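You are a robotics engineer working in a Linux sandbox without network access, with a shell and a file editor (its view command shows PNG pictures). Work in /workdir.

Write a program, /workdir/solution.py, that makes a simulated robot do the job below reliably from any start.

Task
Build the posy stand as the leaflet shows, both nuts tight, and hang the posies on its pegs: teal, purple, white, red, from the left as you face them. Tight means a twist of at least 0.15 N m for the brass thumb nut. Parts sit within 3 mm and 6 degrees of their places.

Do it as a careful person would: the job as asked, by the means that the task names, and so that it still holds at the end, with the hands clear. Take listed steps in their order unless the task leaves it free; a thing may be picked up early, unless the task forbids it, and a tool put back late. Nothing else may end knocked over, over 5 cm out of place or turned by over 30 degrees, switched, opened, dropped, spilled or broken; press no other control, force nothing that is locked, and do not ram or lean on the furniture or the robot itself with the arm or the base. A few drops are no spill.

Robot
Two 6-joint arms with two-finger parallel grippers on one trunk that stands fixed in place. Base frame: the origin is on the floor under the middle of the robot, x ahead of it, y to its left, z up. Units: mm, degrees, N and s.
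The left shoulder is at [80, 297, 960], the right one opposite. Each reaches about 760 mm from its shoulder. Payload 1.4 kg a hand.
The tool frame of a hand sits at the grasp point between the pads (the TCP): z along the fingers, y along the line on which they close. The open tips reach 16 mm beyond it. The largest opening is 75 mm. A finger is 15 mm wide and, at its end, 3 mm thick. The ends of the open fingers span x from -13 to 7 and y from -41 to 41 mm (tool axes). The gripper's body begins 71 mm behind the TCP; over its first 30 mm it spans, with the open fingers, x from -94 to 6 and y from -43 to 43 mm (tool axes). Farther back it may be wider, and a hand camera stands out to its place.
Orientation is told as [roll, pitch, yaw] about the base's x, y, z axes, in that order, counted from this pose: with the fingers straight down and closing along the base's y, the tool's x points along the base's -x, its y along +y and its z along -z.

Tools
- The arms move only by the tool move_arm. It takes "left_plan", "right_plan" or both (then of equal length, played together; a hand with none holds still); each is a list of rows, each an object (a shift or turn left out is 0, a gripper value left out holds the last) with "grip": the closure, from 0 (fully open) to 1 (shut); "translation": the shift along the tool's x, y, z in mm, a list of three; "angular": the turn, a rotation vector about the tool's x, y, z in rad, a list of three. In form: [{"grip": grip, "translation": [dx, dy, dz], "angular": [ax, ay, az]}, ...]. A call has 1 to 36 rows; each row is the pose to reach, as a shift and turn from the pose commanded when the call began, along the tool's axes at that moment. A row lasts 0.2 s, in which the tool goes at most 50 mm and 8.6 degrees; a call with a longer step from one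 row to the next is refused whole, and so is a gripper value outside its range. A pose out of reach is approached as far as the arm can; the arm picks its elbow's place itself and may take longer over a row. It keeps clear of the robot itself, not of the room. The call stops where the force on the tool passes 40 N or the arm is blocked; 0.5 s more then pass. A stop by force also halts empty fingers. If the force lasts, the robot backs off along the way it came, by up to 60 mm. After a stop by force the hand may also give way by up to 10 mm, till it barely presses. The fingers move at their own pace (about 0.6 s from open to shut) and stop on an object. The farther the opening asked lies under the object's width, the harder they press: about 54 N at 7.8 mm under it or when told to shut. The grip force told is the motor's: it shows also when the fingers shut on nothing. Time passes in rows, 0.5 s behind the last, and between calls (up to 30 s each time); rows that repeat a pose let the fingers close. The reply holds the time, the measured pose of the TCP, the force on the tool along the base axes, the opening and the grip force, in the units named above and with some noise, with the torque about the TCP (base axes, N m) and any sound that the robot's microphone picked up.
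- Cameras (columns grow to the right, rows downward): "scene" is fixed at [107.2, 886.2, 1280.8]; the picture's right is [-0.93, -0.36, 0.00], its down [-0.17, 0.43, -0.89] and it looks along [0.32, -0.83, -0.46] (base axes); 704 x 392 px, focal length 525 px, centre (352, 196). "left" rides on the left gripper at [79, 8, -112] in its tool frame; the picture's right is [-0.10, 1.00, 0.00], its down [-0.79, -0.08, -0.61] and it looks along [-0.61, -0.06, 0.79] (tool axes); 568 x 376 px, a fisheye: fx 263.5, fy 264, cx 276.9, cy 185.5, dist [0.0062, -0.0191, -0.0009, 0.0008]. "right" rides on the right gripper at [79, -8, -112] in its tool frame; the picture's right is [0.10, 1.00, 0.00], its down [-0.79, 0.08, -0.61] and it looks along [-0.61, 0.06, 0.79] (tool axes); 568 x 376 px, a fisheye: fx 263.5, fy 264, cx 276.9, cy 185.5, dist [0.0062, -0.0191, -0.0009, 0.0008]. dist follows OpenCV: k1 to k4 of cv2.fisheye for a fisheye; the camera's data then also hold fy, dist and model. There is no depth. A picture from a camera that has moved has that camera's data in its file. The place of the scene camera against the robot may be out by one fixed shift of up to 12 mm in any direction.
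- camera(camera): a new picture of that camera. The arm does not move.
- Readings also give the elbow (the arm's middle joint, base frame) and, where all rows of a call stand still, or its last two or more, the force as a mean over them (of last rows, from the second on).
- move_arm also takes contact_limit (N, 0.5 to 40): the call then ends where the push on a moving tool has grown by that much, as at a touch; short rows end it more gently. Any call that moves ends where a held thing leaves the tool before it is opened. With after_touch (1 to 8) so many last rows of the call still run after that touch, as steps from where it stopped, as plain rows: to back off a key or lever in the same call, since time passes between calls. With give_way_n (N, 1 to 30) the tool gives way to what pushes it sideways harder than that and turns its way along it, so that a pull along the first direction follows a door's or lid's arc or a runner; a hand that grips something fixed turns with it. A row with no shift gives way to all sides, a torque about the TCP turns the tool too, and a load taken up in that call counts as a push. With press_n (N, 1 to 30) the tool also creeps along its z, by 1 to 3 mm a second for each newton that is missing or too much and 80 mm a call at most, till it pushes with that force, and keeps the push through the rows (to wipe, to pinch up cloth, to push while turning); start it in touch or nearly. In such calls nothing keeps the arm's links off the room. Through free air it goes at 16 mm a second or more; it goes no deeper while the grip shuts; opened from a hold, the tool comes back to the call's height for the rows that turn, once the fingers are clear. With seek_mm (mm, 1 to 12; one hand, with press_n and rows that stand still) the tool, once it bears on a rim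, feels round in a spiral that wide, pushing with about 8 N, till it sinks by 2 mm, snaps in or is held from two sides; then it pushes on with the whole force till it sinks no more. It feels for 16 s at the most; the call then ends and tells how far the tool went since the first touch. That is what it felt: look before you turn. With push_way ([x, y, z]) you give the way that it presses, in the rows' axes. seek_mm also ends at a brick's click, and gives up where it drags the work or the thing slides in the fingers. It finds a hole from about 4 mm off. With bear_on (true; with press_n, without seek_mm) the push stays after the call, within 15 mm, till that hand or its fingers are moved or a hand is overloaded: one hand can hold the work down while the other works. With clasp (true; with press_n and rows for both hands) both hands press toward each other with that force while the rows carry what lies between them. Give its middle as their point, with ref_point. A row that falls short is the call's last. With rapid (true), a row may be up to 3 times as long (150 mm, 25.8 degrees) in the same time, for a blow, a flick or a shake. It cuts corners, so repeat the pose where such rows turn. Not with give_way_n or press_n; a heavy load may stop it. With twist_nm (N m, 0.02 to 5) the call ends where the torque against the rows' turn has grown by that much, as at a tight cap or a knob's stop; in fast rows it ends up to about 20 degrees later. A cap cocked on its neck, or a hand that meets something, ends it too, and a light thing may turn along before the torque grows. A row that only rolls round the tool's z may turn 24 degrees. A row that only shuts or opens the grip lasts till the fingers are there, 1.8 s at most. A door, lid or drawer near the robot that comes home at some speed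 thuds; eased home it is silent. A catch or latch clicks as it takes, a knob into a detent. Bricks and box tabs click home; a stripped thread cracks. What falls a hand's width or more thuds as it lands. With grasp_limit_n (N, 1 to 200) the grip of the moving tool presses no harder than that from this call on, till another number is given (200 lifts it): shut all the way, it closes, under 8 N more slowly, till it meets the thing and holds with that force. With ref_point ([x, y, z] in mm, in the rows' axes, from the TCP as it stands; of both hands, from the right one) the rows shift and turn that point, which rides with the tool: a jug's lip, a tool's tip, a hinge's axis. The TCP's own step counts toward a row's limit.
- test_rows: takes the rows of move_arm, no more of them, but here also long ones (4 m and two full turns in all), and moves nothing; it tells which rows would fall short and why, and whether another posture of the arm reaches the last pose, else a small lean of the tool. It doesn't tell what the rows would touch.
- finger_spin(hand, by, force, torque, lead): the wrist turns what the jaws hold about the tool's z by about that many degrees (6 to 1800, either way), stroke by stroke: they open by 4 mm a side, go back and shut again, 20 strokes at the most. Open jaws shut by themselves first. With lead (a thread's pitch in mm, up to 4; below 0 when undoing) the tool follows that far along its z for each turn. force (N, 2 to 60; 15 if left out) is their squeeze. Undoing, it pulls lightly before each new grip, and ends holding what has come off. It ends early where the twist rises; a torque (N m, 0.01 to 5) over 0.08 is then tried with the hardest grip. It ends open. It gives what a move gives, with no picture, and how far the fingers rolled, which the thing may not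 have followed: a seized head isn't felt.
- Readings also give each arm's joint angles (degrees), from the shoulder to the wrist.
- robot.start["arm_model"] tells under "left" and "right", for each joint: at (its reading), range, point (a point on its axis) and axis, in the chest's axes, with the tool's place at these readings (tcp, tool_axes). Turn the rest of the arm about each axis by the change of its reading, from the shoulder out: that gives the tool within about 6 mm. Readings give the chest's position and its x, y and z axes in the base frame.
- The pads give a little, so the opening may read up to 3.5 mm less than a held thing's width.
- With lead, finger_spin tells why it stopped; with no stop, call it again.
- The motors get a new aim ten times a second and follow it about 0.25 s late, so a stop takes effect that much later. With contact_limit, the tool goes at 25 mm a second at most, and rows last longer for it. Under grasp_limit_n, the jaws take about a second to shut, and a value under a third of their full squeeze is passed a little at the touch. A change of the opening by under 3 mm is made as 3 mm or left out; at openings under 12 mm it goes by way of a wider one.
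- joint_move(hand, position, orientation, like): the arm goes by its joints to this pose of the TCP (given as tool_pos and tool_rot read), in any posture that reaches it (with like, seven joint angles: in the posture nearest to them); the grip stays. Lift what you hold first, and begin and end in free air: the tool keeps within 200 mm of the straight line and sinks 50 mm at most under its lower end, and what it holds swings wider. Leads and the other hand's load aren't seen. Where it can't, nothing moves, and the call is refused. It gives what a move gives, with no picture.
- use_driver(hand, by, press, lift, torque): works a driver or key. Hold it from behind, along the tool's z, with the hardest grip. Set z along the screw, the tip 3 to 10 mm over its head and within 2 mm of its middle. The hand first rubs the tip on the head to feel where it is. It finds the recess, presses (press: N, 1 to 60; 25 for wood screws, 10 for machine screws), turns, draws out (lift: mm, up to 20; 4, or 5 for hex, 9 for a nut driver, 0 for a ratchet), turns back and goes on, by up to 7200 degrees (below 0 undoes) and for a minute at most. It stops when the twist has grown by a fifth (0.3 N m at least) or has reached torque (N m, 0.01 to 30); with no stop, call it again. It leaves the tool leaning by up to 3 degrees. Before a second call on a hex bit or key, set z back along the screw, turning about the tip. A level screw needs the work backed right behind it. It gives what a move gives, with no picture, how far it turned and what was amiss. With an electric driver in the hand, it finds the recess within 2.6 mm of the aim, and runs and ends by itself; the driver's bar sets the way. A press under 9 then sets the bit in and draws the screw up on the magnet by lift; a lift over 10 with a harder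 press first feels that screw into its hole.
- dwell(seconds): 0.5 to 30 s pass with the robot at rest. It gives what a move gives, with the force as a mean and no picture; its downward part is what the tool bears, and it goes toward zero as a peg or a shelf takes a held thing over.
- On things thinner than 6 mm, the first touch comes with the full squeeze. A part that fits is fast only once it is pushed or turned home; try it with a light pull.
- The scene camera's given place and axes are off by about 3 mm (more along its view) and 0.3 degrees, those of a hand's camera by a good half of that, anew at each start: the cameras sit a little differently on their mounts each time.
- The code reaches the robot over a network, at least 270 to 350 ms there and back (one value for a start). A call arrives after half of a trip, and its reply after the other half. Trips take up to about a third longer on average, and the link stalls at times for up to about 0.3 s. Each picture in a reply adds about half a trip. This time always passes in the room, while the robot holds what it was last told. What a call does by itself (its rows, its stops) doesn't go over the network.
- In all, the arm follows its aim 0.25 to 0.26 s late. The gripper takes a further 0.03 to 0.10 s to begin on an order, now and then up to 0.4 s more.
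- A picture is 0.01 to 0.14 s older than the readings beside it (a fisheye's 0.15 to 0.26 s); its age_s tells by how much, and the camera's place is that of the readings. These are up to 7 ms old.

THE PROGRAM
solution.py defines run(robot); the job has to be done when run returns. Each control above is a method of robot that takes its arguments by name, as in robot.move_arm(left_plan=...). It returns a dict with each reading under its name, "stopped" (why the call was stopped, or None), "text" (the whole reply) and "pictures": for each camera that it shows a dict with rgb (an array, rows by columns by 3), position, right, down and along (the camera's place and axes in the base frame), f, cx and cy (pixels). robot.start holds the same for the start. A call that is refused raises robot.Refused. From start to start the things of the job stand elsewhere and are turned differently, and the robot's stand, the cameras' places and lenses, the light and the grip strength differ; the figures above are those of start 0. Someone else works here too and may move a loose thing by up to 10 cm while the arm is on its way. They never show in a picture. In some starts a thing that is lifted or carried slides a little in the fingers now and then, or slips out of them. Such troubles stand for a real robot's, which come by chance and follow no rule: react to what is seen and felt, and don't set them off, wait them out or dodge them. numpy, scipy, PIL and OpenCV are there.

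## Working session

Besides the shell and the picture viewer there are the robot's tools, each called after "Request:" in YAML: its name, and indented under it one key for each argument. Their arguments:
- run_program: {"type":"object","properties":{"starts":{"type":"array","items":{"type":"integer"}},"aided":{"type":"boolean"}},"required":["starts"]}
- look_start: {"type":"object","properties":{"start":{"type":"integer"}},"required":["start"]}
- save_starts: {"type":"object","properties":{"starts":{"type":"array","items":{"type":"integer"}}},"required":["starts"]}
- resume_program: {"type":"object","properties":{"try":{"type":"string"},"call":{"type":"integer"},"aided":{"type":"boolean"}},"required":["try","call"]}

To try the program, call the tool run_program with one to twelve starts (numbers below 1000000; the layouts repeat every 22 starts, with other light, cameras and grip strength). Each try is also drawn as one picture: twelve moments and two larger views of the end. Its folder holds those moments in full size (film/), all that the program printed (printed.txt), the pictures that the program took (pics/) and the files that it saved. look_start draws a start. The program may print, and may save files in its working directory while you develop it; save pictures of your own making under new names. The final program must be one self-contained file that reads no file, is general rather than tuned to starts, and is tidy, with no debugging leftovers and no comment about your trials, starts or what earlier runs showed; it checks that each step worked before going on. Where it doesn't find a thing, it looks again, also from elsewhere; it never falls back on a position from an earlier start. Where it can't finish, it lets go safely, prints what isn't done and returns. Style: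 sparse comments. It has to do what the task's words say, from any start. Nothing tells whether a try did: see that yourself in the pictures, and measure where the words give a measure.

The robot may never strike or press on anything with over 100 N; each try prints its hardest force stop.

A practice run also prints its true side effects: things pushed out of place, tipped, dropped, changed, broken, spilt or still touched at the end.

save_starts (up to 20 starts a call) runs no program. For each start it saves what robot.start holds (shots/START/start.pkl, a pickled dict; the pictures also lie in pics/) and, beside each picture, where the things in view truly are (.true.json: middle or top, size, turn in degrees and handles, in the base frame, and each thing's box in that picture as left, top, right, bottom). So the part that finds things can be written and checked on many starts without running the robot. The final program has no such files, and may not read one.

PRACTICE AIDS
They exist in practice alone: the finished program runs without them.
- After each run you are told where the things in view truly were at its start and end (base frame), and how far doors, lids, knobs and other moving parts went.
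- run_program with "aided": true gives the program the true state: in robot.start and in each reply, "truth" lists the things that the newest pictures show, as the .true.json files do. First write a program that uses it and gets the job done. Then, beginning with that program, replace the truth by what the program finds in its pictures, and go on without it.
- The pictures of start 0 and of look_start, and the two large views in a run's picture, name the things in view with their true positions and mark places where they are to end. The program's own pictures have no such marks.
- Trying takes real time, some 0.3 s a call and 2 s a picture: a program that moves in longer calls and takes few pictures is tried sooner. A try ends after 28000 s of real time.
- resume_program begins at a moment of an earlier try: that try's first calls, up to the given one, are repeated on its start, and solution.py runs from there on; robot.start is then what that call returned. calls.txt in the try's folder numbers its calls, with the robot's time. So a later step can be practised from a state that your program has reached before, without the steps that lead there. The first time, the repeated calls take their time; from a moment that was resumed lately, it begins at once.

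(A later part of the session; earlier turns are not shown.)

```bash
cd /workdir/dev; cat src/g_handling.py
```

```text
# Picking and placing

HOVER = 45.0


def holds(kind, places, yaws, pitches, tip=3.5):
    """Tool poses in the frame of a lying part, with the fingertips this high over the table."""
    x, yaw, pitch = grid(places, yaws, pitches).T
    R = hand_pose((0, 0, 0), yaw, pitch)
    pad, lowest = carry(R, (-2, 0, 12)), carry(R, [(6, 0, 16), (-8, 0, 16)])[..., 2].min(1)
    return shift(x - pad[:, 0], -pad[:, 1], tip - kind.rest - lowest) @ R


def any_holds(kind):
    """Costs and holds for merely moving a part."""
    places = {"post": (50, 80, 110, 140), "rail": (0, -60, 60), "nut": (0,), "posy": (24, 14)}[kind.name]
    G = holds(kind, places, range(0, 360, 20 if kind is NUT else 180), (41, 36, 28, 15, 0, -14, -30, -43))
    return np.abs(G[:, 0, 3] - kind.middle[0]) / 300 + 0.5 * np.abs(G[:, 2, 2] + 0.98), G


def strain(arm, tools):
    """A cost for how near the arm comes to its limits over each series of poses."""
    room = arm.room(tools).min(-1)
    return np.where(room > 3.5, 1 - np.minimum(room, 16) / 16, np.inf)


def cheapest(moves, ends, stop):
    """The cheapest series of (spot, way) from spot 0, where each way takes a part up and puts it down."""
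    so_far, links, best, least = np.r_[0, stop[1:] + np.inf], [], [], np.inf
    for _ in range(4):
        total = so_far[:, None] + ends
        if total.min() < least:
            least, (spot, way) = total.min(), np.unravel_index(total.argmin(), total.shape)
            best = [(spot, moves.shape[1] + way)]
            for sources, ways in links[::-1]:
                way = ways[spot]
                best[:0], spot = [(sources[way], way), (spot, way)], sources[way]
        taken = so_far[:, None] + moves
        put = taken.min(0) + moves
        links.append((taken.argmin(0), put.argmin(1)))
        so_far = put.min(1) + stop
    return best


def raised(T, heights):
    """Each of the poses T at each of these heights above it."""
    return shift(z=np.array(heights, float)) @ T[..., None, :, :]


class Handler(Rig):
    """Finds, picks up and moves the parts."""

    def __init__(self, robot):
        super().__init__(robot)
        self.ground, self.goal, self.reserved, self.whim = None, None, [], 0.0

    def survey(self):
        world = self.world
        for arm in world.arms:
            self.park(arm)
            self.grip(arm, 0)
            arm.camera.local = inv(arm.chain.tool(arm.q)) @ camera_pose(self.picture(arm))
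        views = [((340, 170, 1040), -20, -20, 0), ((400, 110, 1000), -35, -25, 15), ((330, 120, 930), 25, -25, -10),
                 ((400, 120, 900), -80, -10, 0), ((400, 150, 920), -20, -55, -15), ((330, 200, 890), -35, 8, 0)]
        for arm in world.arms:
            for (x, y, z), yaw, pitch, roll in views:
                self.travel(arm, hand_pose((x, y * arm.side, z), yaw * arm.side, pitch, roll * arm.side))
                self.look(arm)
            self.park(arm)
        for part in world.parts:
            self.find(part)
        self.bound_ground()

    def bound_ground(self):
        """Keeps the work to the stretch of table on which the parts lie."""
        world = self.world
        ends = np.vstack([carry(p.pose, p.kind.cloud) for p in world.parts])
        back = carry(world.base.pose, BASE.cloud)[:, 0].max()
        self.ground = box((185, ends[:, 1].min() - 20), (back + 10, ends[:, 1].max() + 45))
        # The leaflet leans back behind the base.
        self.walls.append(box((back + 80, world.base.pose[1, 3] - 330, 800), (1200, 1200, 1020)))

    def find(self, part):
        """Looks for a missing part wherever it is likeliest to be."""
        for _ in range(30):
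            if part.known:
                return
            spot = max(part.PLACES, key=lambda p: part.odds @ part.near(p, 50))
            part.odds *= 1 - 0.4 * part.near(spot, 60)
            self.inspect(spot, lambda v: v[:, 2] + 0.4 * self.rng.random(len(v)), (230, 350))
        if not part.known:
            raise DeadEnd("can't find the " + part.name)

    def inspect(self, target, prefer, distance, skip=()):
        """Looks at a point with whichever free hand gets the better view."""
        for arm in sorted(self.world.arms, key=lambda a: self.rng.normal(0, 60) - target[1] * a.side):
            other = self.world.other(arm)
            if not arm.held:
                if not other.held:
                    self.park(other)
                T = self.viewpoint(arm, target, prefer, distance, skip=skip)
                if T is not None:
                    self.grip(arm, 0)
                    self.travel(arm, T)
                    return self.look(arm)[1]
        return {}

    def tightness(self, arm, tools, opening, obstacles, least=1.5):
        """A cost for how near the arm comes to things at these poses."""
        q, room = arm.joints(tools)
        clear = self.clearance(arm, q, opening, None, obstacles, True) - least
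        if clear.min() < 0 or room.min() < 1:
            return np.inf
        return ramp(clear.min(), 4, 0) + 2 * ramp(clear[-1], 16, 0)

    def spots(self, part):
        """Free places on the table for a part, with the room around each: now, and off what is reserved."""
        cells = grid(*(np.arange(lo, hi, 4) for lo, hi in self.ground.T), [TABLE + 12])
        count, kind = 30000 if part.kind in (POST, RAIL) else 3000, part.kind
        xy = self.rng.uniform(*self.ground, (count, 2))
        poses = shift(*xy.T, TABLE + kind.rest) @ spin(Z, self.rng.uniform(-180, 180, count))
        points = carry(poses, np.unique(kind.cloud * (1, 1, 0), axis=0))[..., :2]
        space, rooms = np.minimum(20 - box_distance(cells[:, :2], self.ground), 40), []
        for things in (self.obstacles(None, [part]), self.reserved):
            for T, bounds in things:
                space = np.minimum(space, box_distance(carry(inv(T), cells), bounds))
            plan = np.pad(space.reshape(len(np.unique(cells[:, 0])), -1), 1)
            index = np.clip(np.int32((points - self.ground[0]) / 4 + 1.5), 0, np.array(plan.shape) - 1)
            rooms.append(plan[index[..., 0], index[..., 1]].min(1))
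        chosen = np.union1d(*(np.flatnonzero(room > 16)[:800] for room in rooms))
        return poses[chosen], rooms[0][chosen], rooms[1][chosen]

    def in_the_way(self, part, things):
        points = carry(part.pose, part.kind.cloud)
        return any(box_distance(carry(inv(T), points), bounds).min() < 10 for T, bounds in things)

    def plan(self, part, options):
        """The first of the fewest and easiest moves that end with a part taken by one of the options.

        An option is a cost, an arm and a hold. Gives arm, hold and where to put the part (None: keep it).
        """
        kind, obstacles = part.kind, self.obstacles(None, [part])
        poses, room, lasting = self.spots(part)
        distance, angle = gap(part.pose, poses)
        stop = np.r_[np.inf, 3 - room / 40 + distance / 700 + angle / 300 * (kind is not NUT)]
        stay = np.where(np.r_[not self.in_the_way(part, self.reserved), lasting > 16], 0, np.inf)
        poses = np.concatenate([part.pose[None], poses])
        ways = [(cost, arm, G) for arm in self.world.arms for cost, G in zip(*any_holds(kind))]
        moves, ways = len(ways), ways + options
        costs = np.array([cost + self.rng.uniform(0, self.whim) + strain(arm, raised(poses @ G, (0, HOVER)))
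                          for cost, arm, G in ways]).T
        costs[:, moves:] += stay[:, None]
        checked, fresh = set(), [(0, way) for way in np.flatnonzero(costs[0] < np.inf)]
        for _ in range(400):
            for spot, way in fresh:
                _, arm, G = ways[way]
                tight = self.tightness(arm, raised(poses[spot] @ G, (0, 20, HOVER)), kind.width + 9,
                                       obstacles + (self.coming(part) if way >= moves else []))
                costs[spot, way] += tight
                if spot and tight > 0.5:
                    distance, angle = gap(poses[spot], poses[1:])
                    costs[1:, way] += 0.3 * ((distance < 40) & (angle < 30))
            checked.update(fresh)
            steps = cheapest(costs[:, :moves], costs[:, moves:], stop)
            fresh = [step for step in steps if step not in checked]
            if not steps:
                break
            if not fresh:
                return (*ways[steps[0][1]][1:], poses[steps[1][0]] if len(steps) > 1 else None)
        raise Setback("can't get at the " + part.name)

    def coming(self, part):
        """What will stand in the room by the time that this part is needed."""
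        return [] if self.goal is None else [(self.goal, b) for b in FRAME[:{RAIL: 2, POSY: 4}.get(part.kind, 3)]]

    def make_ready(self, part, options):
        """Moves a part until it lies clear and one of the options can take it. Gives that arm and hold."""
        for _ in range(5):
            self.find(part)
            arm, G, T = self.plan(part, options)
            if T is None:
                return arm, G
            self.pick(arm, part, G)
            self.put_down(arm, T)
        raise Setback("can't get at the " + part.name)

    def fetch(self, part, options):
        arm, G = self.make_ready(part, options)
        self.pick(arm, part, G)
        return arm

    def make_way(self, arm, tools):
        """Parks the other arm if it is near any of these poses."""
        other = self.world.other(arm)
        points, radii = self.body(arm, through(arm.q, *self.reach(arm, tools)), 40, self.load_of(arm))
        if self.apart(points, radii, other, other.q).min() < 50:
            self.park(other)

    def confirm(self, arm, part):
        """Measures a lying part from close by, with a second look from higher up if in doubt."""
        start = arm.pose
        for height in (0, 50):
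            if height and arm.room(shift(z=height) @ start) > 2:
                self.travel(arm, shift(z=height) @ start)
            part.loosen(scatter((2.5, 2.5, 0), (0, 0, 2)))
            view, seen = self.look(arm)
            if seen[part]:
                return
        part.lose()
        self.world.search(view, arm, [part], place(part.pose)[:2] + box((-130, -130), (130, 130)))
        raise Setback("the %s isn't where it was" % part.name)

    def pick(self, arm, part, G):
        width = part.kind.width
        self.make_way(arm, raised(part.pose @ G, (HOVER, 0)))
        q = self.reach(arm, raised(part.pose @ G, (0, 20)))
        opening = next(width + extra for extra in (22, 16, 12, 9) if extra == 9 or self.clearance(
            arm, q, width + extra, None, self.obstacles(arm, [part]), True).min() > min(extra / 4, 5))
        self.grip(arm, max(opening, 45))
        self.travel(arm, shift(z=HOVER) @ part.pose @ G)
        self.confirm(arm, part)
        self.grip(arm, opening)
        with self.close_work(arm):
            self.settle(arm, shift(z=28) @ part.pose @ G, 1.5, tries=2)
            self.settle(arm, part.pose @ G, 1.0, tries=2)
            self.grip(arm, 0)
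            if abs(arm.opening - width + 1) > 3.5:
                part.lose(fallen=True)
                raise Setback("missed the " + part.name)
        self.seize(arm, part, G)
        self.line(arm, shift(z=HOVER) @ arm.pose, 10)

    def seize(self, arm, part, G):
        """The pads centre and square the part; it stays as it lay along them."""
        d = nudge_of(inv(arm.pose) @ part.pose @ G) * (1, 0, 1, 0, 1, 0)
        local = nudge(d) @ inv(G)
        play = scatter((1.5, 0.4, 1.5), (0.6, 1.5, 0.6) if part.kind in (POST, RAIL) else (3, 3, 3))
        part.reset(arm, local, twists(inv(local)) * play)
        arm.held = part

    def check_hold(self, arm, *watchers):
        """Measures anew how the part lies in the fingers, as it may have slid."""
        part = arm.held
        for width in (1, 2.5):
            part.loosen(width * twists(inv(part.offset)) * scatter((2, 0.05, 2), (0.1, 3, 0.1)))
            if self.sees(part, arm, *watchers):
                return True
        return False

    def sees(self, part, *eyes):
        return any([self.look(eye)[1].get(part) for eye in eyes])

    def put_down(self, arm, T):
        part = arm.held
        self.make_way(arm, raised(T @ inv(part.offset), (HOVER, 0)))
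        self.travel(arm, shift(z=HOVER) @ T @ inv(part.offset))
        sure = self.check_hold(arm)
        with self.close_work(arm):
            self.line(arm, shift(z=8) @ T @ inv(part.offset))
            self.line(arm, shift(z=-2) @ T @ inv(part.offset), 4)
        self.let_go(arm, part.kind.width + 12)
        part.lay(part.pose, 2, 2)
        part.fallen = False
        if not sure:
            part.lose(fallen=True)
        self.line(arm, shift(z=HOVER) @ arm.pose)

    def lay_aside(self, arm):
        """Puts the held part on the nearest free place that the hand can get to."""
        part = arm.held
        poses, room, _ = self.spots(part)
        distance, angle = gap(part.pose, poses)
        tools = raised(poses @ inv(part.offset), (0, 20, HOVER))
        costs = strain(arm, tools) - room / 40 + distance / 300 + angle / 200
        for i in np.argsort(costs)[:200]:
            if costs[i] + self.tightness(arm, tools[i], part.kind.width + 12, self.obstacles(arm), -3) < np.inf:
                return self.put_down(arm, poses[i])
        raise Setback("no place to put the %s down" % part.name)

    def let_go(self, arm, opening):
        arm.held = None
        self.grip(arm, opening)
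```

```bash
cd /workdir/dev; cat src/f_motion.py; cat src/a_geometry.py
```

```text
# Motion

SHAKE = np.outer([1, -0.85, 0.7, -0.55, 0.4, -0.25, 0.1, 0], [0.5, 0.6, -0.8, 0.8, 0.8, 0.8]) * DEG


class Setback(Exception):
    """A step went wrong in a way that a fresh attempt may mend."""


class DeadEnd(Exception):
    """The job can't be finished."""


def eased(path, tools, mm, degrees):
    """Spreads a path of joint angles over rows, starting and ending gently."""
    distance, angle = gap(tools[:-1], tools[1:])
    cost = np.max([distance / mm, angle / degrees, np.abs(np.diff(path, axis=0)).max(1) / DEG / degrees], 0)
    length = np.r_[0, np.cumsum(cost + 1e-9)]
    t = np.linspace(0, 1, int(1.5 * length[-1]) + 3)[1:]
    return np.stack([np.interp(t * t * (3 - 2 * t) * length[-1], length, joint) for joint in path.T], 1)


def through(*points):
    legs = [np.linspace(a, b, 2 + int(np.abs(b - a).max() / (2 * DEG)))[1:] for a, b in zip(points, points[1:])]
    return np.vstack([points[0]] + legs)


class Rig:
    """Moves the arms on the estimate and keeps them off the things."""

    def __init__(self, robot):
        self.robot, self.world = robot, World(robot.start)
        self.rng = np.random.default_rng(1)
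        self.walls = [box((-300, -700, 0), (158, 700, 893)), box((-300, -700, 0), (125, 700, 1300))]

    def obstacles(self, arm, skip=()):
        out = [(np.eye(4), b) for b in self.walls]
        for part in self.world.parts:
            if part.known and part not in skip and not (arm and part.rides_on(arm)):
                T = part.pose
                out += [(T, b) for b in part.kind.boxes]
        return out

    def body(self, arm, q, opening, load=None):
        """Points with radii that cover the arm, and its load, at each of these joint angles."""
        frames = arm.frames(q)
        hand = np.vstack([PALM, finger(-1, opening), finger(1, opening)] + ([] if load is None else [load]))
        balls = np.stack([carry(frames[int(b[0])], b[1:4]) for b in BALLS[4:]], -2)
        return (np.concatenate([balls, carry(frames[6], hand)], -2),
                np.r_[BALLS[4:, 4], np.full(len(PALM), 3), np.zeros(len(hand) - len(PALM))])

    def apart(self, points, radii, arm, q):
        """Clearance of such points from an arm at the joint angles q."""
        frames = arm.frames(q)
        balls = np.array([carry(frames[int(b[0])], b[1:4]) for b in BALLS])
        hand = carry(inv(frames[6]), points)
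        gaps = [norm(points - ball, axis=-1) - r for ball, r in zip(balls, BALLS[:, 4])]
        wide = arm.opening / 2 + np.array([9, 25])
        gaps += [box_distance(hand, box((-30, -wide[0], -15), (7, wide[0], 16))),
                 box_distance(hand, box((-62, -wide[1], -68), (7, wide[1], -15))),
                 box_distance(hand, box((-94, -48, -101), (7, 48, -61)))]
        return (np.min(gaps, 0) - radii).min(-1)

    def clearance(self, arm, q, opening=None, load=None, obstacles=None, alone=False):
        points, radii = self.body(arm, q, arm.opening if opening is None else opening, load)
        other = self.world.other(arm)
        least = np.inf if alone else self.apart(points, radii, other, other.q) - 8
        # The elbow and forearm stay high above everything but the other arm.
        points, radii = points[..., 5:, :], radii[5:]
        least = np.minimum(least, (points[..., 2] - TABLE - radii).min(-1) + 2)
        low, high = (points - radii[:, None]).min(1) - 35, (points + radii[:, None]).max(1) + 35
        for T, bounds in self.obstacles(arm) if obstacles is None else obstacles:
            middle, half = carry(T, bounds.mean(0)), np.abs(T[:3, :3]) @ np.ptp(bounds, axis=0) / 2
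            near = ((middle + half > low) & (middle - half < high)).all(1)
            if near.any():
                gaps = box_distance((points[near] - place(T)) @ T[:3, :3], bounds) - radii
                least[near] = np.minimum(least[near], gaps.min(1))
        return least

    def load_of(self, arm):
        return carry(arm.held.offset, arm.held.kind.cloud) if arm.held else None

    def route(self, arm, goal):
        """Bends the straight path in joint space until it is free. Gives it and the clearance that it lacks."""
        load, obstacles, rng = self.load_of(arm), self.obstacles(arm), self.rng
        ends = self.clearance(arm, np.array([arm.q, goal]), None, load, obstacles)

        def rated(stops):
            path = through(*stops)
            points = place(arm.chain.tool(path))
            near = [norm(points - points[i], axis=1) + 200 * norm(path - path[i], axis=1) for i in (0, -1)]
            wanted = np.minimum(22, np.minimum(ends[0] + 0.1 * near[0], ends[1] + 0.1 * near[1]) - 1.5)
            clear = self.clearance(arm, path, None, load, obstacles)
            lack = np.maximum(wanted - clear, 0)
            return SimpleNamespace(stops=stops, path=path, lack=lack.max(), cost=lack @ lack + 2 * len(path),
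                                   free=np.all(clear > np.minimum(0.4 * wanted, wanted - 1)))

        best = now = straight = rated(arm.q + np.outer([0, 0.15, 0.4, 0.6, 0.85, 1], goal - arm.q))
        for attempt in range(600):
            if best.free and best.lack <= attempt / 25:
                return best.path, best.lack
            now = straight if attempt % 120 == 0 else now
            first, last = np.sort(rng.integers(1, 5, 2))
            stops, size = now.stops.copy(), rng.uniform(0.1, 1) * min(1.5, 0.3 + now.lack / 25)
            step = size * (rng.normal(0, 55, 3) + (-35, 0, 35))
            turn = nudge(size * rng.normal(0, 1, 6) * scatter(0, 14))
            stops[first:last + 1], room = arm.chain.solve(pose(p=step) @ arm.chain.tool(stops[first:last + 1]) @ turn)
            if room.min() > -15:
                stops[1:-1] = np.clip(stops[1:-1], Chain.LOW + DEG, Chain.HIGH - DEG)
                now = min(now, rated(stops), key=lambda r: r.cost)
                best = min(best, now, key=lambda r: (not r.free, r.cost))
        raise Setback("no free way for the %s arm" % arm.name)

    def note(self, reply, driven):
        for arm in self.world.arms:
            arm.follow(arm.reading(reply), arm is driven)
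            arm.opening, arm.twist = reply[arm.name + "_gripper_width"], reply[arm.name + "_ft_torque"][2]

    def play(self, arm, path, grips=None, **options):
        """Commands these joint angles, one a row."""
        for first in range(0, len(path), 36):
            tools = arm.chain.tool(np.array(path[first:first + 36]))
            rows = [{"translation": d[:3].tolist(), "angular": d[3:].tolist()} for d in nudge_of(inv(arm.aim) @ tools)]
            for row, grip in zip(rows, grips[first:] if grips else ()):
                row["grip"] = grip
            try:
                reply = self.robot.move_arm(**{arm.name + "_plan": rows}, **options)
            except self.robot.Refused as refusal:
                raise Setback(refusal)
            self.note(reply, None if grips else arm)
            arm.aim = arm.reading(reply) if reply["stopped"] else tools[-1]
            for holder in self.world.arms:
                if holder.held and not grips and holder.opening < holder.held.kind.width - 6:
                    part, holder.held = holder.held, None
                    part.lose(fallen=True)
                    raise Setback("the %s slipped out" % part.name)
            if reply["stopped"]:
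                raise Setback(reply["stopped"])

    def command(self, arm):
        return arm.chain.solve(arm.aim)[0]

    def lead(self, arm, q, push=None):
        """How far the soft joints are commanded past q to bear the load and to push (point, force)."""
        frames, part = arm.frames(q), arm.held
        loads = [push] if push else []
        if part:
            loads.append((carry(frames[6] @ part.offset, part.kind.middle), part.kind.weight * Z))
        return arm.bias + sum(arm.chain.torques(frames, *load) for load in loads) / Chain.STIFFNESS

    def follow(self, arm, path, mm, degrees, push=None, shake=0.0):
        """Runs along a path that starts where the arm is. A fading shake at its end frees the joints."""
        start, end = self.command(arm) - arm.q, self.lead(arm, path[-1], push)
        length = np.r_[0, np.cumsum(norm(np.diff(path, axis=0), axis=1) + 1e-6)]
        path = path + start + np.outer(length / length[-1], end - start)
        rows = eased(path, arm.chain.tool(path), mm, degrees)
        self.play(arm, np.vstack([rows, rows[-1] + shake * SHAKE if shake else rows[-1:]]))

    def reach(self, arm, T):
        q, room = arm.joints(T)
        if room.min() < -1:
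            raise Setback("out of the %s arm's reach" % arm.name)
        return q

    def travel(self, arm, T):
        path, lack = self.route(arm, self.reach(arm, T))
        self.follow(arm, path, *np.array((26, 4.5) if arm.held else (36, 5.5)) / (1 + lack / 10))

    def curve(self, arm, tools, mm, degrees, push=None, shake=0.0):
        """Runs through tool poses, the first of which is about where the tool is."""
        self.follow(arm, np.vstack([arm.q, self.reach(arm, tools)[1:]]), mm, degrees, push, shake)

    def line(self, arm, T, mm=14.0, push=None, shake=0.0):
        self.follow(arm, self.reach(arm, blend(arm.pose, T, np.linspace(0, 1, 12))), mm, 3, push, shake)

    def settle(self, arm, T, within, point=(0, 0, 0), tries=4):
        """Brings this point of the tool, in free air, to where it is at the pose T."""
        for _ in range(tries):
            self.line(arm, T, 10, shake=1.0)
            lag = np.clip(self.reach(arm, T) - arm.q, -1.5 * DEG, 1.5 * DEG)
            arm.bias += lag * (0.25 + 0.5 * ramp(np.abs(lag), 0.3 * DEG, 0.9 * DEG))
            if norm((carry(T, point) - carry(arm.pose, point)) * (1, 1, 0.6)) < within:
                return True
        return False

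    @contextmanager
    def close_work(self, arm):
        """After a setback in here, the hand backs out straight to where it began."""
        start = arm.pose
        try:
            yield
        except Setback:
            if not arm.held:
                self.grip(arm, 45)
            self.line(arm, start, 6)
            raise

    def grip(self, arm, opening, limit=200):
        closure = float(np.clip(1 - opening / 75, 0, 1))
        self.play(arm, [self.command(arm)] * 2, [closure] * 2, grasp_limit_n=limit)

    def picture(self, arm):
        return self.robot.camera(camera=arm.name)["pictures"][arm.name]

    def look(self, arm):
        view, base = self.world.view(arm, self.picture(arm)), self.world.base
        seen = self.world.observe(view, arm)
        base.misses = {True: 0, False: base.misses + 1, None: base.misses}[seen.get(base)]
        if base.misses > 3:
            base.lose()
            raise Setback("the base isn't where it was")
        return view, seen

    def park(self, arm):
        T = hand_pose((270, 390 * arm.side, 1010), 20 * arm.side, -10)
        if gap(arm.pose, T)[0] > 30:
            self.travel(arm, T)

    def viewpoint(self, arm, target, prefer, distance=(150, 230), avoid=(), skip=()):
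        """A tool pose from which the camera sees the target; prefer rates the directions toward the camera."""
        count, rng, other = 3000, self.rng, self.world.other(arm)
        toward = np.arctan2(*(target - arm.chain.root)[1::-1]) / DEG
        R = hand_pose((0, 0, 0), toward + rng.uniform(-70, 70, count), rng.uniform(-80, 10, count),
                      rng.uniform(-35, 35, count))
        side, up = rng.uniform(-0.65, 0.65, count), rng.uniform(0.1, 0.5, count)
        ray = unit(np.c_[np.tan(side), -np.tan(up), np.ones(count)])
        far = rng.uniform(*distance, count)
        seen_at = carry(arm.camera.offset, ray * far[:, None])
        tools = pose(p=target - np.einsum("nij,nj->ni", R[:, :3, :3], seen_at)) @ R
        q, room = arm.joints(tools)
        eyes = carry(tools, place(arm.camera.offset))
        merit = (prefer(unit(eyes - target)) - far / 400 + np.minimum(room, 12) / 30
                 - 0.5 * ramp(np.hypot(0.55 * side, up), 0.36, 0.22) - 0.08 * norm(q - arm.q, axis=1))
        order = [i for i in np.argsort(-merit) if room[i] > 3][:240]
        obstacles, hiding = self.obstacles(arm), self.obstacles(arm, skip)
        for first in range(0, len(order), 30):
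            chosen = np.array(order[first:first + 30])
            free = self.clearance(arm, q[chosen], None, self.load_of(arm), obstacles) > 22
            for busy in avoid:
                free &= self.apart(*self.body(arm, q[chosen], arm.opening), other, busy) > 30
            sight = target + (eyes[chosen] - target)[:, None] * np.linspace(0.2, 1, 12)[:, None]
            free &= self.apart(sight, 0, other, avoid[-1] if len(avoid) else other.q) > 4
            for T, bounds in hiding:
                free &= ~crosses(carry(inv(T), sight[:, 0]), carry(inv(T), sight[:, -1]), bounds, 3)
            if free.any():
                return tools[chosen[free][0]]
        return None
"""Builds the posy stand and hangs the posies on it.

Edge models of the parts are fitted to the hand cameras' pictures. One Kalman filter holds the
parts' poses and the arms' calibration, and all moves are planned on that estimate.
Lengths are in mm; poses are 4x4 matrices, singly or in stacks.
"""
from contextlib import contextmanager, suppress
from functools import lru_cache, partial
from itertools import product
from types import SimpleNamespace

import cv2
import numpy as np
from numpy.linalg import inv, norm
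from scipy.spatial.transform import Rotation

X, Y, Z = np.eye(3)
DEG = np.pi / 180
TABLE = 740.0


# Geometry

def unit(v):
    return v / np.maximum(norm(v, axis=-1, keepdims=True), 1e-12)


def pose(R=np.eye(3), p=(0, 0, 0)):
    T = np.tile(np.eye(4), np.broadcast_shapes(np.shape(R)[:-2], np.shape(p)[:-1]) + (1, 1))
    T[..., :3, :3], T[..., :3, 3] = R, p
    return T


def shift(x=0.0, y=0.0, z=0.0):
    return pose(p=np.stack(np.broadcast_arrays(x, y, z), -1))


def spin(axis, degrees):
    K, a = np.cross(np.eye(3), axis), np.asarray(degrees)[..., None, None] * DEG
    return pose(np.eye(3) + np.sin(a) * K + (1 - np.cos(a)) * (K @ K))


def about(point, axis, degrees):
    return pose(p=point) @ spin(axis, degrees) @ pose(p=-np.asarray(point))


def place(T):
    return T[..., :3, 3]


def carry(T, points):
    origin = place(T)[..., None, :] if np.ndim(points) > 1 else place(T)
    return np.asarray(points, float) @ np.swapaxes(T[..., :3, :3], -1, -2) + origin


def nudge(d):
    d = np.array(d, float)
    return pose(Rotation.from_rotvec(d[..., 3:]).as_matrix(), d[..., :3])


def nudge_of(T):
    return np.concatenate([place(T), Rotation.from_matrix(T[..., :3, :3]).as_rotvec()], -1)


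def twists(T):
    """Maps small motions in the frame T to twists about the world's origin."""
    A = np.zeros((6, 6))
    A[:3, :3] = A[3:, 3:] = T[:3, :3]
    A[:3, 3:] = np.cross(place(T), T[:3, :3].T).T
    return A


def blend(A, B, shares):
    return A @ nudge(np.multiply.outer(shares, nudge_of(inv(A) @ B)))


def gap(A, B):
    """Distance and angle in degrees between two poses."""
    d = nudge_of(inv(A) @ B)
    return norm(d[..., :3], axis=-1), norm(d[..., 3:], axis=-1) / DEG


def yaw_of(T):
    return np.arctan2(T[..., 1, 0], T[..., 0, 0]) / DEG


def wrap(degrees, period=360.0):
    return (degrees + period / 2) % period - period / 2


def hand_pose(p, yaw=0.0, pitch=0.0, roll=0.0):
    return pose(p=p) @ spin(Z, yaw) @ spin(Y, pitch) @ spin(X, roll) @ spin(Y, 180)


def scatter(mm, degrees):
    return np.r_[np.broadcast_to(mm, 3), np.broadcast_to(degrees, 3) * DEG]


def grid(*axes):
    return np.stack(np.meshgrid(*axes, indexing="ij"), -1).reshape(-1, len(axes)).astype(float)


def box(lo, hi):
    return np.array([lo, hi], float)


def corners(bounds):
    return grid(*bounds.T)


def box_distance(points, bounds):
    d = np.maximum(bounds[0] - points, points - bounds[1])
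    return norm(np.maximum(d, 0), axis=-1) + np.minimum(d.max(-1), 0)


def crosses(starts, ends, bounds, grow=0.0):
    step = ends - starts
    step = np.where(np.abs(step) < 1e-9, 1e-9, step)
    a, b = (bounds[0] - grow - starts) / step, (bounds[1] + grow - starts) / step
    enter, leave = np.minimum(a, b).max(-1), np.maximum(a, b).min(-1)
    return (enter < leave) & (leave > 0) & (enter < 1)


class Chain:
    """Kinematics of one arm: base yaw, shoulder, elbow, wrist pitch, wrist yaw, roll."""
    LINKS = np.array([[0, 0, 0], [20, 0, 0], [0, 0, 264], [245, 0, 60], [74, 0, 0], [0, 0, 0]], float)
    AXES = np.array([Z, Y, Y, Y, Z, X])
    TOOL = shift(166.25, 0, -44) @ spin(Y, 90)
    LOW = np.array([-140, -88, -64, -88, -88, -118]) * DEG
    HIGH = np.array([140, 118, 85, 88, 88, 118]) * DEG
    MASSES = ((1, (0, 0, 132), 1.4), (2, (122, 0, 30), 1.0), (3, (37, 0, 0), 0.45),
              (4, (36, 0, 0), 0.4), (6, (-40, 0, -90), 0.7))
    STIFFNESS = np.array([80, 80, 80, 10, 10, 10]) * 1e3

    def __init__(self, root):
        self.root = np.array(root, float)

    def frames(self, q):
        T, out = pose(p=self.root), []
        for i, (link, axis) in enumerate(zip(self.LINKS, self.AXES)):
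            T = T @ pose(p=link) @ spin(axis, q[..., i] / DEG)
            out.append(T)
        return np.array(out + [T @ self.TOOL])

    def tool(self, q):
        return self.frames(q)[6]

    def screws(self, frames):
        axes = np.einsum("nij,nj->ni", frames[:6, :3, :3], self.AXES)
        return np.r_[np.cross(place(frames[:6]), axes).T, axes.T]

    def torques(self, frames, point, force):
        return self.screws(frames).T @ np.r_[force, np.cross(point, force)]

    def weights(self, q):
        """Gravity's torque on each joint in N m."""
        frames = self.frames(q)
        return sum(self.torques(frames, carry(frames[link], p), -9.81e-3 * kg * Z) * (np.arange(6) <= link)
                   for link, p, kg in self.MASSES)

    def solve(self, T, offsets=0.0):
        """Joint angles for a tool pose, and the room to the nearest limit in degrees."""
        w = carry(T, (-44, 0, -166.25)) - self.root
        yaw = np.arctan2(w[..., 1], w[..., 0])
        R = spin(Z, -yaw / DEG) @ T
        dip = np.arctan2(-R[..., 2, 2], R[..., 0, 2])
        bend = np.arcsin(np.clip(R[..., 1, 2], -1, 1))
        s, c = np.sin(dip), np.cos(dip)
        roll = np.arctan2(s * R[..., 0, 1] + c * R[..., 2, 1], -s * R[..., 0, 0] - c * R[..., 2, 0])
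        r, h = np.hypot(w[..., 0], w[..., 1]) - 20 - 74 * c, w[..., 2] + 74 * s
        upper, fore, d = 264.0, np.hypot(245, 60), np.hypot(r, h)
        at_shoulder = np.arccos(np.clip((upper ** 2 + d * d - fore ** 2) / (2 * upper * d), -1, 1))
        at_elbow = np.arccos(np.clip((upper ** 2 + fore ** 2 - d * d) / (2 * upper * fore), -1, 1))
        shoulder = np.arctan2(r, h) - at_shoulder
        elbow = np.pi / 2 - at_elbow + np.arctan2(60, 245)
        q = np.stack([yaw, shoulder, elbow, dip - shoulder - elbow, bend, roll], -1) - offsets
        room = np.minimum(q - self.LOW, self.HIGH - q).min(-1) / DEG
        return q, np.minimum(room, (upper + fore - 4 - d) / 2)
```

```bash
cd /workdir/dev; cat src/b_shapes.py src/c_vision.py
```

```text
# Shapes

RIM, CREASE, HOLE = range(3)
SPAN, BASE_TOP, RAIL_TOP, NUT_TOP = 135.0, 26.0, 22.0, 14.0
TENON, SHOULDER, STUD_TIP = 19.5, 194.4, 229.5
PEGS = (-90.0, -30.0, 30.0, 90.0)
PEG_ROOT, PEG_TIP = np.array([0, -11, 11.0]), np.array([0, -44, 17.6])
RING, RING_RADIUS, RING_WIRE = 53.6, 12.3, 1.9
COLOURS = ("teal", "purple", "white", "red")


class Outline:
    """Points on a part's edges as seen from an eye, with their tangent and inward directions."""

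    def __init__(self, eye):
        self.eye, self.rows, self.blocks = eye, [], []

    def add(self, points, steps, inward, sort, seen=True):
        columns = [np.broadcast_to(v, points.shape) for v in (points, steps, inward)]
        self.rows.append(np.column_stack(columns + [np.full(len(points), sort)])
                         [np.broadcast_to(seen, len(points))])

    def line(self, p, q, inward, sort, count):
        pad = min(0.25, 3 / norm(q - p))
        self.add(p + np.outer(np.linspace(pad, 1 - pad, count), q - p), (q - p) / count, inward, sort)

    def block(self, bounds, counts, open_end=None):
        self.blocks.append(bounds)
        for a, i, j in product(range(3), (0, 1), (0, 1)):
            b, c = (a + 1) % 3, (a + 2) % 3
            p = bounds[0].copy()
            p[b], p[c] = bounds[i, b], bounds[j, c]
            q = p.copy()
            q[a] = bounds[1, a]
            faces = np.eye(3)[[b, c]] * [[2 * i - 1], [2 * j - 1]]
            facing = faces @ unit(self.eye - (p + q) / 2)
            if facing.max() > 0 and not 0 < facing.min() < 0.12 and not p[0] == q[0] == open_end:
                self.line(p, q, -faces.sum(0), CREASE if facing.min() > 0 else RIM, counts[a])

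    def circle(self, count):
        a = np.arange(count) * 2 * np.pi / count
        out = np.c_[np.cos(a), np.sin(a), 0 * a]
        return out, np.cross(Z, out) * 2 * np.pi / count

    def bore(self, centre, radius):
        out, steps = self.circle(8)
        self.add(centre + radius * out, radius * steps, -out, HOLE, self.eye[2] > centre[2] + 0.3 * norm(self.eye - centre))

    def rod(self, p, q, radius, count, tip=True):
        along = unit(q - p)
        side = unit(np.cross(along, self.eye - p))
        for s in (-1, 1):
            self.line(p + s * radius * side, q + s * radius * side, -s * side, RIM, count)
        if tip:
            facing = along @ unit(self.eye - q)
            far = unit(np.cross(side, along)) * -np.sign(facing * (np.cross(side, along) @ (self.eye - q)))
            self.add((q + 0.7 * radius * far)[None], 2 * radius * side, -along, RIM, abs(facing) < 0.8)

    def result(self):
        rows = np.vstack(self.rows)
        for bounds in self.blocks:
            rows = rows[~crosses(rows[:, :3], self.eye, bounds, -0.3)]
        return rows[:, :3], rows[:, 3:6], rows[:, 6:9], rows[:, 9].astype(int)


def draw_base(o):
    o.block(BASE.solids[0], (30, 10, 3))
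    square = 7.3 * np.array([[-1, -1, 0], [1, -1, 0], [1, 1, 0], [-1, 1, 0]])
    for x, i in product((-SPAN, SPAN), range(4)):
        centre, p, q = np.array([x, 0, BASE_TOP]), square[i - 1], square[i]
        if o.eye[2] > BASE_TOP + 0.15 * norm(o.eye - centre):
            o.line(centre + p, centre + q, -p - q, HOLE, 3)


def draw_post(o):
    o.block(POST.solids[0], (22, 5, 5))
    o.block(POST.solids[1], (4, 3, 3), open_end=TENON)
    o.rod(SHOULDER * X, STUD_TIP * X, 3.0, 6)


def draw_rail(o):
    o.block(RAIL.solids[0], (30, 4, 4))
    for x in (-SPAN, SPAN):
        o.bore(np.array([x, 0, RAIL_TOP]), 3.6)
    for x in PEGS:
        o.rod(PEG_ROOT + x * X, PEG_TIP + x * X, 2.0, 4)


def draw_nut(o):
    radius, collar, waist = 11.9, 7.0, 4.0
    out, steps = o.circle(24)
    front = out @ o.eye > radius
    for z, facing in ((NUT_TOP, o.eye[2] > NUT_TOP), (waist, o.eye[2] < waist)):
        o.add(radius * out + z * Z, radius * steps, -out if facing else (9 - z) * Z, RIM, front != facing)
    o.add(radius * out + NUT_TOP * Z, radius * steps, -out, CREASE, front & (o.eye[2] > NUT_TOP + 0.15 * norm(o.eye)))
    o.add(collar * out, collar * steps, Z, RIM, (out @ unit(o.eye) > 0.5) & (0 < o.eye[2] < 0.4 * norm(o.eye)))
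    if norm(o.eye[:2]) > 0.4 * abs(o.eye[2]):
        o.rod(waist * Z, NUT_TOP * Z, radius, 4, tip=False)
    o.bore(NUT_TOP * Z, 2.75)


def draw_posy(o):
    out, steps = o.circle(20)
    points = RING * X + RING_RADIUS * out
    side = unit(np.cross(steps, o.eye - points))
    for s in (-1, 1):
        o.add(points + s * RING_WIRE * side, RING_RADIUS * steps, -s * side, RIM, out[:, 0] > -0.7)
    o.rod(10 * X, 38 * X, 6.0, 7, tip=False)


class Kind:
    """rest is the origin's height when the part lies; extras are the thin bits around its solids."""

    def __init__(self, name, draw, rest, width, weight, solids, extras=()):
        self.name, self.draw, self.rest, self.width, self.weight = name, draw, rest, width, weight
        self.middle = solids[0].mean(0)
        self.solids, self.boxes = solids, solids + list(extras)
        self.cloud = np.vstack([grid(*(np.linspace(lo, hi, 2 + int((hi - lo) / 18)) for lo, hi in b.T))
                                for b in self.boxes])


BASE = Kind("base", draw_base, 0, 90, 4.8, [box((-160, -45, 0), (160, 45, BASE_TOP))])
POST = Kind("post", draw_post, 11, 22, 0.66,
             [box((TENON, -11, -11), (SHOULDER, 11, 11)), box((0, -7, -7), (TENON, 7, 7))],
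             [box((SHOULDER, -3, -3), (STUD_TIP, 3, 3))])
RAIL = Kind("rail", draw_rail, 0, 22, 1.0, [box((-152, -11, 0), (152, 11, RAIL_TOP))],
             [box((x - 2, -44, 9), (x + 2, -11, 20)) for x in PEGS])
NUT = Kind("nut", draw_nut, 0, 23, 0.3, [box((-10.5, -10.5, 0), (10.5, 10.5, NUT_TOP))])
POSY = Kind("posy", draw_posy, 11, 12, 0.15, [box((-69, -22, -11), (-15, 22, 11)), box((-15, -12, -9), (6, 12, 9))],
             [box((6, -6, -6), (40, 6, 6)), box((40, -14, -2), (68, 14, 2))])

STUD_TOP = BASE_TOP - TENON + STUD_TIP
RAIL_SEAT = shift(z=BASE_TOP - TENON + SHOULDER)
# What rises over the base: the posts, the rail with its pegs, the hanging posies.
FRAME = [box((-148, -13, 0), (-122, 13, STUD_TOP + 4)), box((122, -13, 0), (148, 13, STUD_TOP + 4)),
         box((-152, -45, 195), (152, 11, 225)), box((-115, -40, 80), (115, -15, 225))]

# A finger's sections: z, its back edge's x, its thickness.
FINGER = np.array([[16, -8, 3], [8, -13, 3.5], [-2, -20, 5], [-12, -27, 7], [-27, -36, 14],
                   [-43, -45, 20], [-55, -53, 24], [-68, -60, 24]])
PALM = grid(np.linspace(-94, 6, 5), np.linspace(-46, 46, 7), (-61, -80, -101))
# Balls round the rest of the arm: frame, centre, radius.
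BALLS = np.array([[1, 0, 0, z, 48] for z in (0, 65, 130, 195, 264)]
                 + [[2, x, 0, 60, 42] for x in (50, 100, 150, 200, 245)]
                 + [[3, 70, 0, z, 42] for z in (0, 40)]
                 + [[6, -44, 0, z, 36] for z in (-120, -150)]
                 + [[6, x, 0, -118, 9] for x in (10, 30, 50)] + [[6, 82, 0, -118, 24]], float)


def finger(side, opening, sections=FINGER):
    return np.array([[x, side * (opening / 2 + y), z] for z, back, thick in sections
                     for x in (6, (6 + back) / 2, back) for y in (0, thick)])


# Pictures

def sample(image, uv):
    flat = uv.reshape(len(uv), -1, 2).astype(np.float32)
    values = cv2.remap(image, flat, None, cv2.INTER_LINEAR, borderMode=cv2.BORDER_REPLICATE)
    return values.reshape(uv.shape[:-1] + image.shape[2:])


def ramp(value, low, high):
    return np.clip((value - low) / (high - low), 0, 1)


def warmth(rgb):
    return (rgb[..., 0] - rgb[..., 2]) / (rgb[..., 0] + rgb[..., 2] + 20)


def woodiness(rgb):
    """Sunlight warms the table a little, so bright things must be warmer to count as wood or brass."""
    return ramp(warmth(rgb) - 0.06 * ramp(rgb[..., 0], 90, 170), 0.03, 0.12).astype(np.float32)


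def balanced(rgb):
    """Makes the table grey, and gives brass that glares its yellow back."""
    tones = cv2.blur(rgb, (5, 5))[::4, ::4].reshape(-1, 3)
    tones = tones[(tones.min(1) > 70) & (tones.max(1) < 240)]
    tints, cast = np.log(tones / tones.mean(1, keepdims=True)), np.zeros(3)
    for radius in (0.2, 0.1, 0.05, 0.04):
        near = norm(tints - cast, axis=1) < radius
        if near.sum() > 50:
            cast = np.median(tints[near], 0)
    glare = ramp(rgb[..., :2].min(-1), 235, 252)
    return (rgb / np.exp(cast) * (1 - glare[..., None] * [0, 0, 0.35])).astype(np.float32)


class View:
    """One fisheye picture, with the distance at which the robot itself blocks each pixel."""

    def __init__(self, picture):
        self.focal = np.array([picture["f"], picture["fy"]])
        self.centre, self.dist = np.array([picture["cx"], picture["cy"]]), picture["dist"]
        self.rgb = cv2.GaussianBlur(balanced(picture["rgb"].astype(np.float32)), (0, 0), 0.5)
        self.wood = woodiness(self.rgb)
        self.size = np.array(self.wood.shape[::-1])
        rows, columns = np.indices(self.wood.shape)
        inside = np.hypot(columns - self.centre[0], rows - self.centre[1]) < 1.05 * self.focal[0]
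        inside[:4] = inside[-4:] = inside[:, :4] = inside[:, -4:] = False
        self.free = np.where(inside, 1e4, 0).astype(np.float32)

    def project(self, points):
        r = np.maximum(np.hypot(points[..., 0], points[..., 1]), 1e-9)
        angle = np.arctan2(r, points[..., 2])
        bent = angle * np.polyval(np.r_[self.dist[::-1], 1], np.minimum(angle, 1.5) ** 2)
        return points[..., :2] * (bent / r)[..., None] * self.focal + self.centre

    def block(self, points, margin):
        ahead = points[points[:, 2] > 0]
        if len(ahead) > 2:
            hull, mask = cv2.convexHull(np.int32(self.project(ahead).round())), np.zeros(self.free.shape, np.uint8)
            cv2.fillConvexPoly(mask, hull, 1)
            cv2.polylines(mask, [hull], True, 1, 2 * margin + 1)
            np.minimum(self.free, norm(ahead, axis=1).min(), out=self.free, where=mask > 0)

    def shows(self, points):
        pixel = np.clip(self.project(points).round().astype(int), 0, self.size - 1)
        return norm(points, axis=-1) < self.free[pixel[..., 1], pixel[..., 0]]

    def edges(self, uv, normal, sort, reach):
        """Offset along each inward normal to the likeliest edge of its sort, and that edge's quality."""
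        t, side = np.arange(-reach - 2, reach + 2.01, 0.5), normal[:, None, ::-1] * [-1, 1]
        line = uv[:, None] + t[:, None] * normal[:, None]
        rgb = sum(sample(self.rgb, line + k * side) for k in (-1, 0, 1)) / 3
        light, t = rgb.mean(2), t[4:-4]
        level = light.mean(1, keepdims=True) + 20

        def rise(a, k):
            return a[:, 4 + k:a.shape[1] - 4 + k] - a[:, 4 - k:a.shape[1] - 4 - k]

        step = np.hypot(rise(light, 1), 1.5 * rise(rgb[..., 0] - rgb[..., 2], 1)) / level
        gate = np.choose(sort[:, None], [0.15 + ramp(rise(warmth(rgb), 3), 0, 0.08), 0.6,
                                         0.05 + ramp(-rise(light, 3) / level, 0, 0.15)])
        peak = np.zeros(step.shape, bool)
        peak[:, 1:-1] = (step[:, 1:-1] >= step[:, :-2]) & (step[:, 1:-1] > step[:, 2:])
        quality = ramp(step, 0, 0.08) * gate * peak
        merit = quality * (0.6 + np.minimum(step, 0.3)) * np.exp(-0.5 * (t / (0.8 * reach)) ** 2)
        row, i = np.arange(len(uv)), np.clip(merit.argmax(1), 1, len(t) - 2)
        a, b, c = step[row, i - 1], step[row, i], step[row, i + 1]
        return t[i] + np.clip(0.25 * (a - c) / np.minimum(a - 2 * b + c, -1e-9), -0.5, 0.5), quality[row, i]


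def trace(view, kind, T, others):
    """The visible edge points of a part at the pose T in the camera's frame."""
    outline = Outline(place(inv(T)))
    kind.draw(outline)
    local, steps, inward, sort = outline.result()
    points = carry(T, local)
    seen = view.shows(points)
    for other, U in others:
        back = inv(U)
        start, eye = carry(back, points), place(back)
        for bounds in other.solids:
            seen &= ~crosses(start, eye, bounds, 0.7)
            sort[(sort == RIM) & crosses(start, 5 * start - 4 * eye, bounds, 1.5)] = CREASE
    if seen.sum() < 8:
        return None
    local, points, uv = local[seen], points[seen], view.project(points[seen])
    slope = np.stack([view.project(points + 0.01 * axis) - uv for axis in T[:3, :3].T], 2) / 0.01
    tangent = np.einsum("nij,nj->ni", slope, steps[seen])
    normal = unit(tangent[:, ::-1] * [1, -1])
    normal *= np.where(np.einsum("ni,nij,nj->n", normal, slope, inward[seen]) < 0, -1, 1)[:, None]
    motion = np.concatenate([slope, np.cross(local[:, None], slope)], 2)
    return SimpleNamespace(pose=T, uv=uv, normal=normal, sort=sort[seen], motion=motion, share=seen.mean(),
                           across=np.einsum("ni,nij->nj", normal, motion),
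                           weight=np.minimum(norm(tangent, axis=1) / 2.5, 1))


def rough_fit(view, edges, roots, rng, count=900):
    """Anneals a swarm drawn from the prior toward the rims of wood and brass. Gives its best member."""
    uv, normal, weight, sort = (np.concatenate([getattr(e, n) for e in edges]) for n in ("uv", "normal", "weight", "sort"))
    motion = np.concatenate([e.motion @ root for e, root in zip(edges, roots)])
    doubt = norm(np.einsum("ni,nij->nj", normal, motion), axis=1)
    chosen = rng.permutation(np.flatnonzero((sort == RIM) & (norm(motion, axis=(1, 2)) > 1.5)))[:260]
    if len(chosen) < 8:
        return np.zeros(motion.shape[2])
    uv, normal, weight = uv[chosen], normal[chosen], weight[chosen] / weight[chosen].sum()
    modes = np.linalg.svd(motion[chosen].reshape(2 * len(uv), -1), full_matrices=False)[2][:8].T
    motion, size = (motion[chosen] @ modes).reshape(2 * len(uv), -1), modes.shape[1]
    best, spread = np.zeros((1, size)), 1.2 * np.eye(size)
    for width in (10, 7, 5, 3.5, 2.5, 1.7, 1.2, 1):
        if width > 1.2 * np.percentile(doubt[chosen], 90):
            continue
        wood = cv2.GaussianBlur(view.wood, (0, 0), 0.7 * width)
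        swarm = best[rng.integers(len(best), size=count)] + rng.standard_normal((count, size)) @ spread.T
        swarm[:len(best)] = best
        at = uv + (swarm @ motion.T).reshape(count, -1, 2)
        merit = (sample(wood, at + width * normal) - sample(wood, at - width * normal)) @ weight
        best = swarm[np.argsort(0.003 * (swarm ** 2).sum(1) - merit)[:25]]
        spread = np.linalg.cholesky(inv(motion.T @ motion / len(uv) / (0.7 * width) ** 2 + 4 * np.eye(size)))
    return modes @ best[0]


def weigh(edge, error, scale):
    """What the edge points tell of a pose, allowing for a common swelling of the rim by blur."""
    A = np.c_[edge.across, edge.sort == RIM]
    w = edge.weight * edge.quality / (1 + (error / scale) ** 2) ** 2 / 0.5 ** 2
    info, pull = (A.T * w) @ A, (A.T * w) @ edge.offset
    swell = info[:6, 6] / (info[6, 6] + 1 / 0.25 ** 2)
    return info[:6, :6] - np.outer(swell, info[6, :6]), pull[:6] - swell * pull[6]


def judge(edge, error):
    """The share of the edges that match: in all, and along the least confirmed motion."""
    hit = (np.abs(error) < 1.2) * ramp(edge.quality, 0.2, 0.5)
    w = edge.weight * np.where(edge.sort == CREASE, 0.3, 1)
    A = edge.across * scatter(1.5, 1.5)
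    every, matched = (A.T * w) @ A + 3 * np.eye(6), (A.T * w * hit) @ A + 3 * np.eye(6)
    return hit @ w / w.sum(), np.linalg.eigvals(inv(every) @ matched).real.min()


def fit(view, items, prior, others, rng):
    """Fits the edges of several parts together, each a kind and a pose, under their joint prior."""
    def traces(d):
        posed = [(kind, T @ nudge(step)) for (kind, T), step in zip(items, d)]
        return [trace(view, *item, others + posed[:i] + posed[i + 1:]) for i, item in enumerate(posed)]

    count, root, firmness = len(items), np.linalg.cholesky(prior), inv(prior)
    d, reaches = np.zeros((count, 6)), (3, 2.5, 2, 2)
    edges, roots = traces(d), root.reshape(count, 6, -1)
    doubt = max([np.percentile(norm(e.across @ r, axis=1), 90) for e, r in zip(edges, roots) if e], default=0)
    if doubt > 1.5:
        d = roots @ rough_fit(view, [e for e in edges if e], [r for e, r in zip(edges, roots) if e], rng)
    for reach in (6, 4) * int(doubt > 3) + reaches:
        edges, step = traces(d), np.zeros((count, 6))
        for e in filter(None, edges):
            e.offset, e.quality = view.edges(e.uv, e.normal, e.sort, reach)
        for scale in (0.6 * reach, 0.45 * reach, 0.35 * reach):
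            info, pull = firmness.copy(), -firmness @ d.ravel()
            for i, e in enumerate(edges):
                if e:
                    e.info, e.pull = weigh(e, e.offset - e.across @ step[i], scale)
                    info[6 * i:6 * i + 6, 6 * i:6 * i + 6] += e.info
                    pull[6 * i:6 * i + 6] += e.pull
            step = np.linalg.solve(info, pull).reshape(count, 6)
        d = d + step
    for e, last in zip(edges, step):
        if e:
            e.match, e.firm = judge(e, e.offset - e.across @ last)
            e.good = e.match > (0.6 if e.firm > 0.3 else 0.72)
    return edges
```

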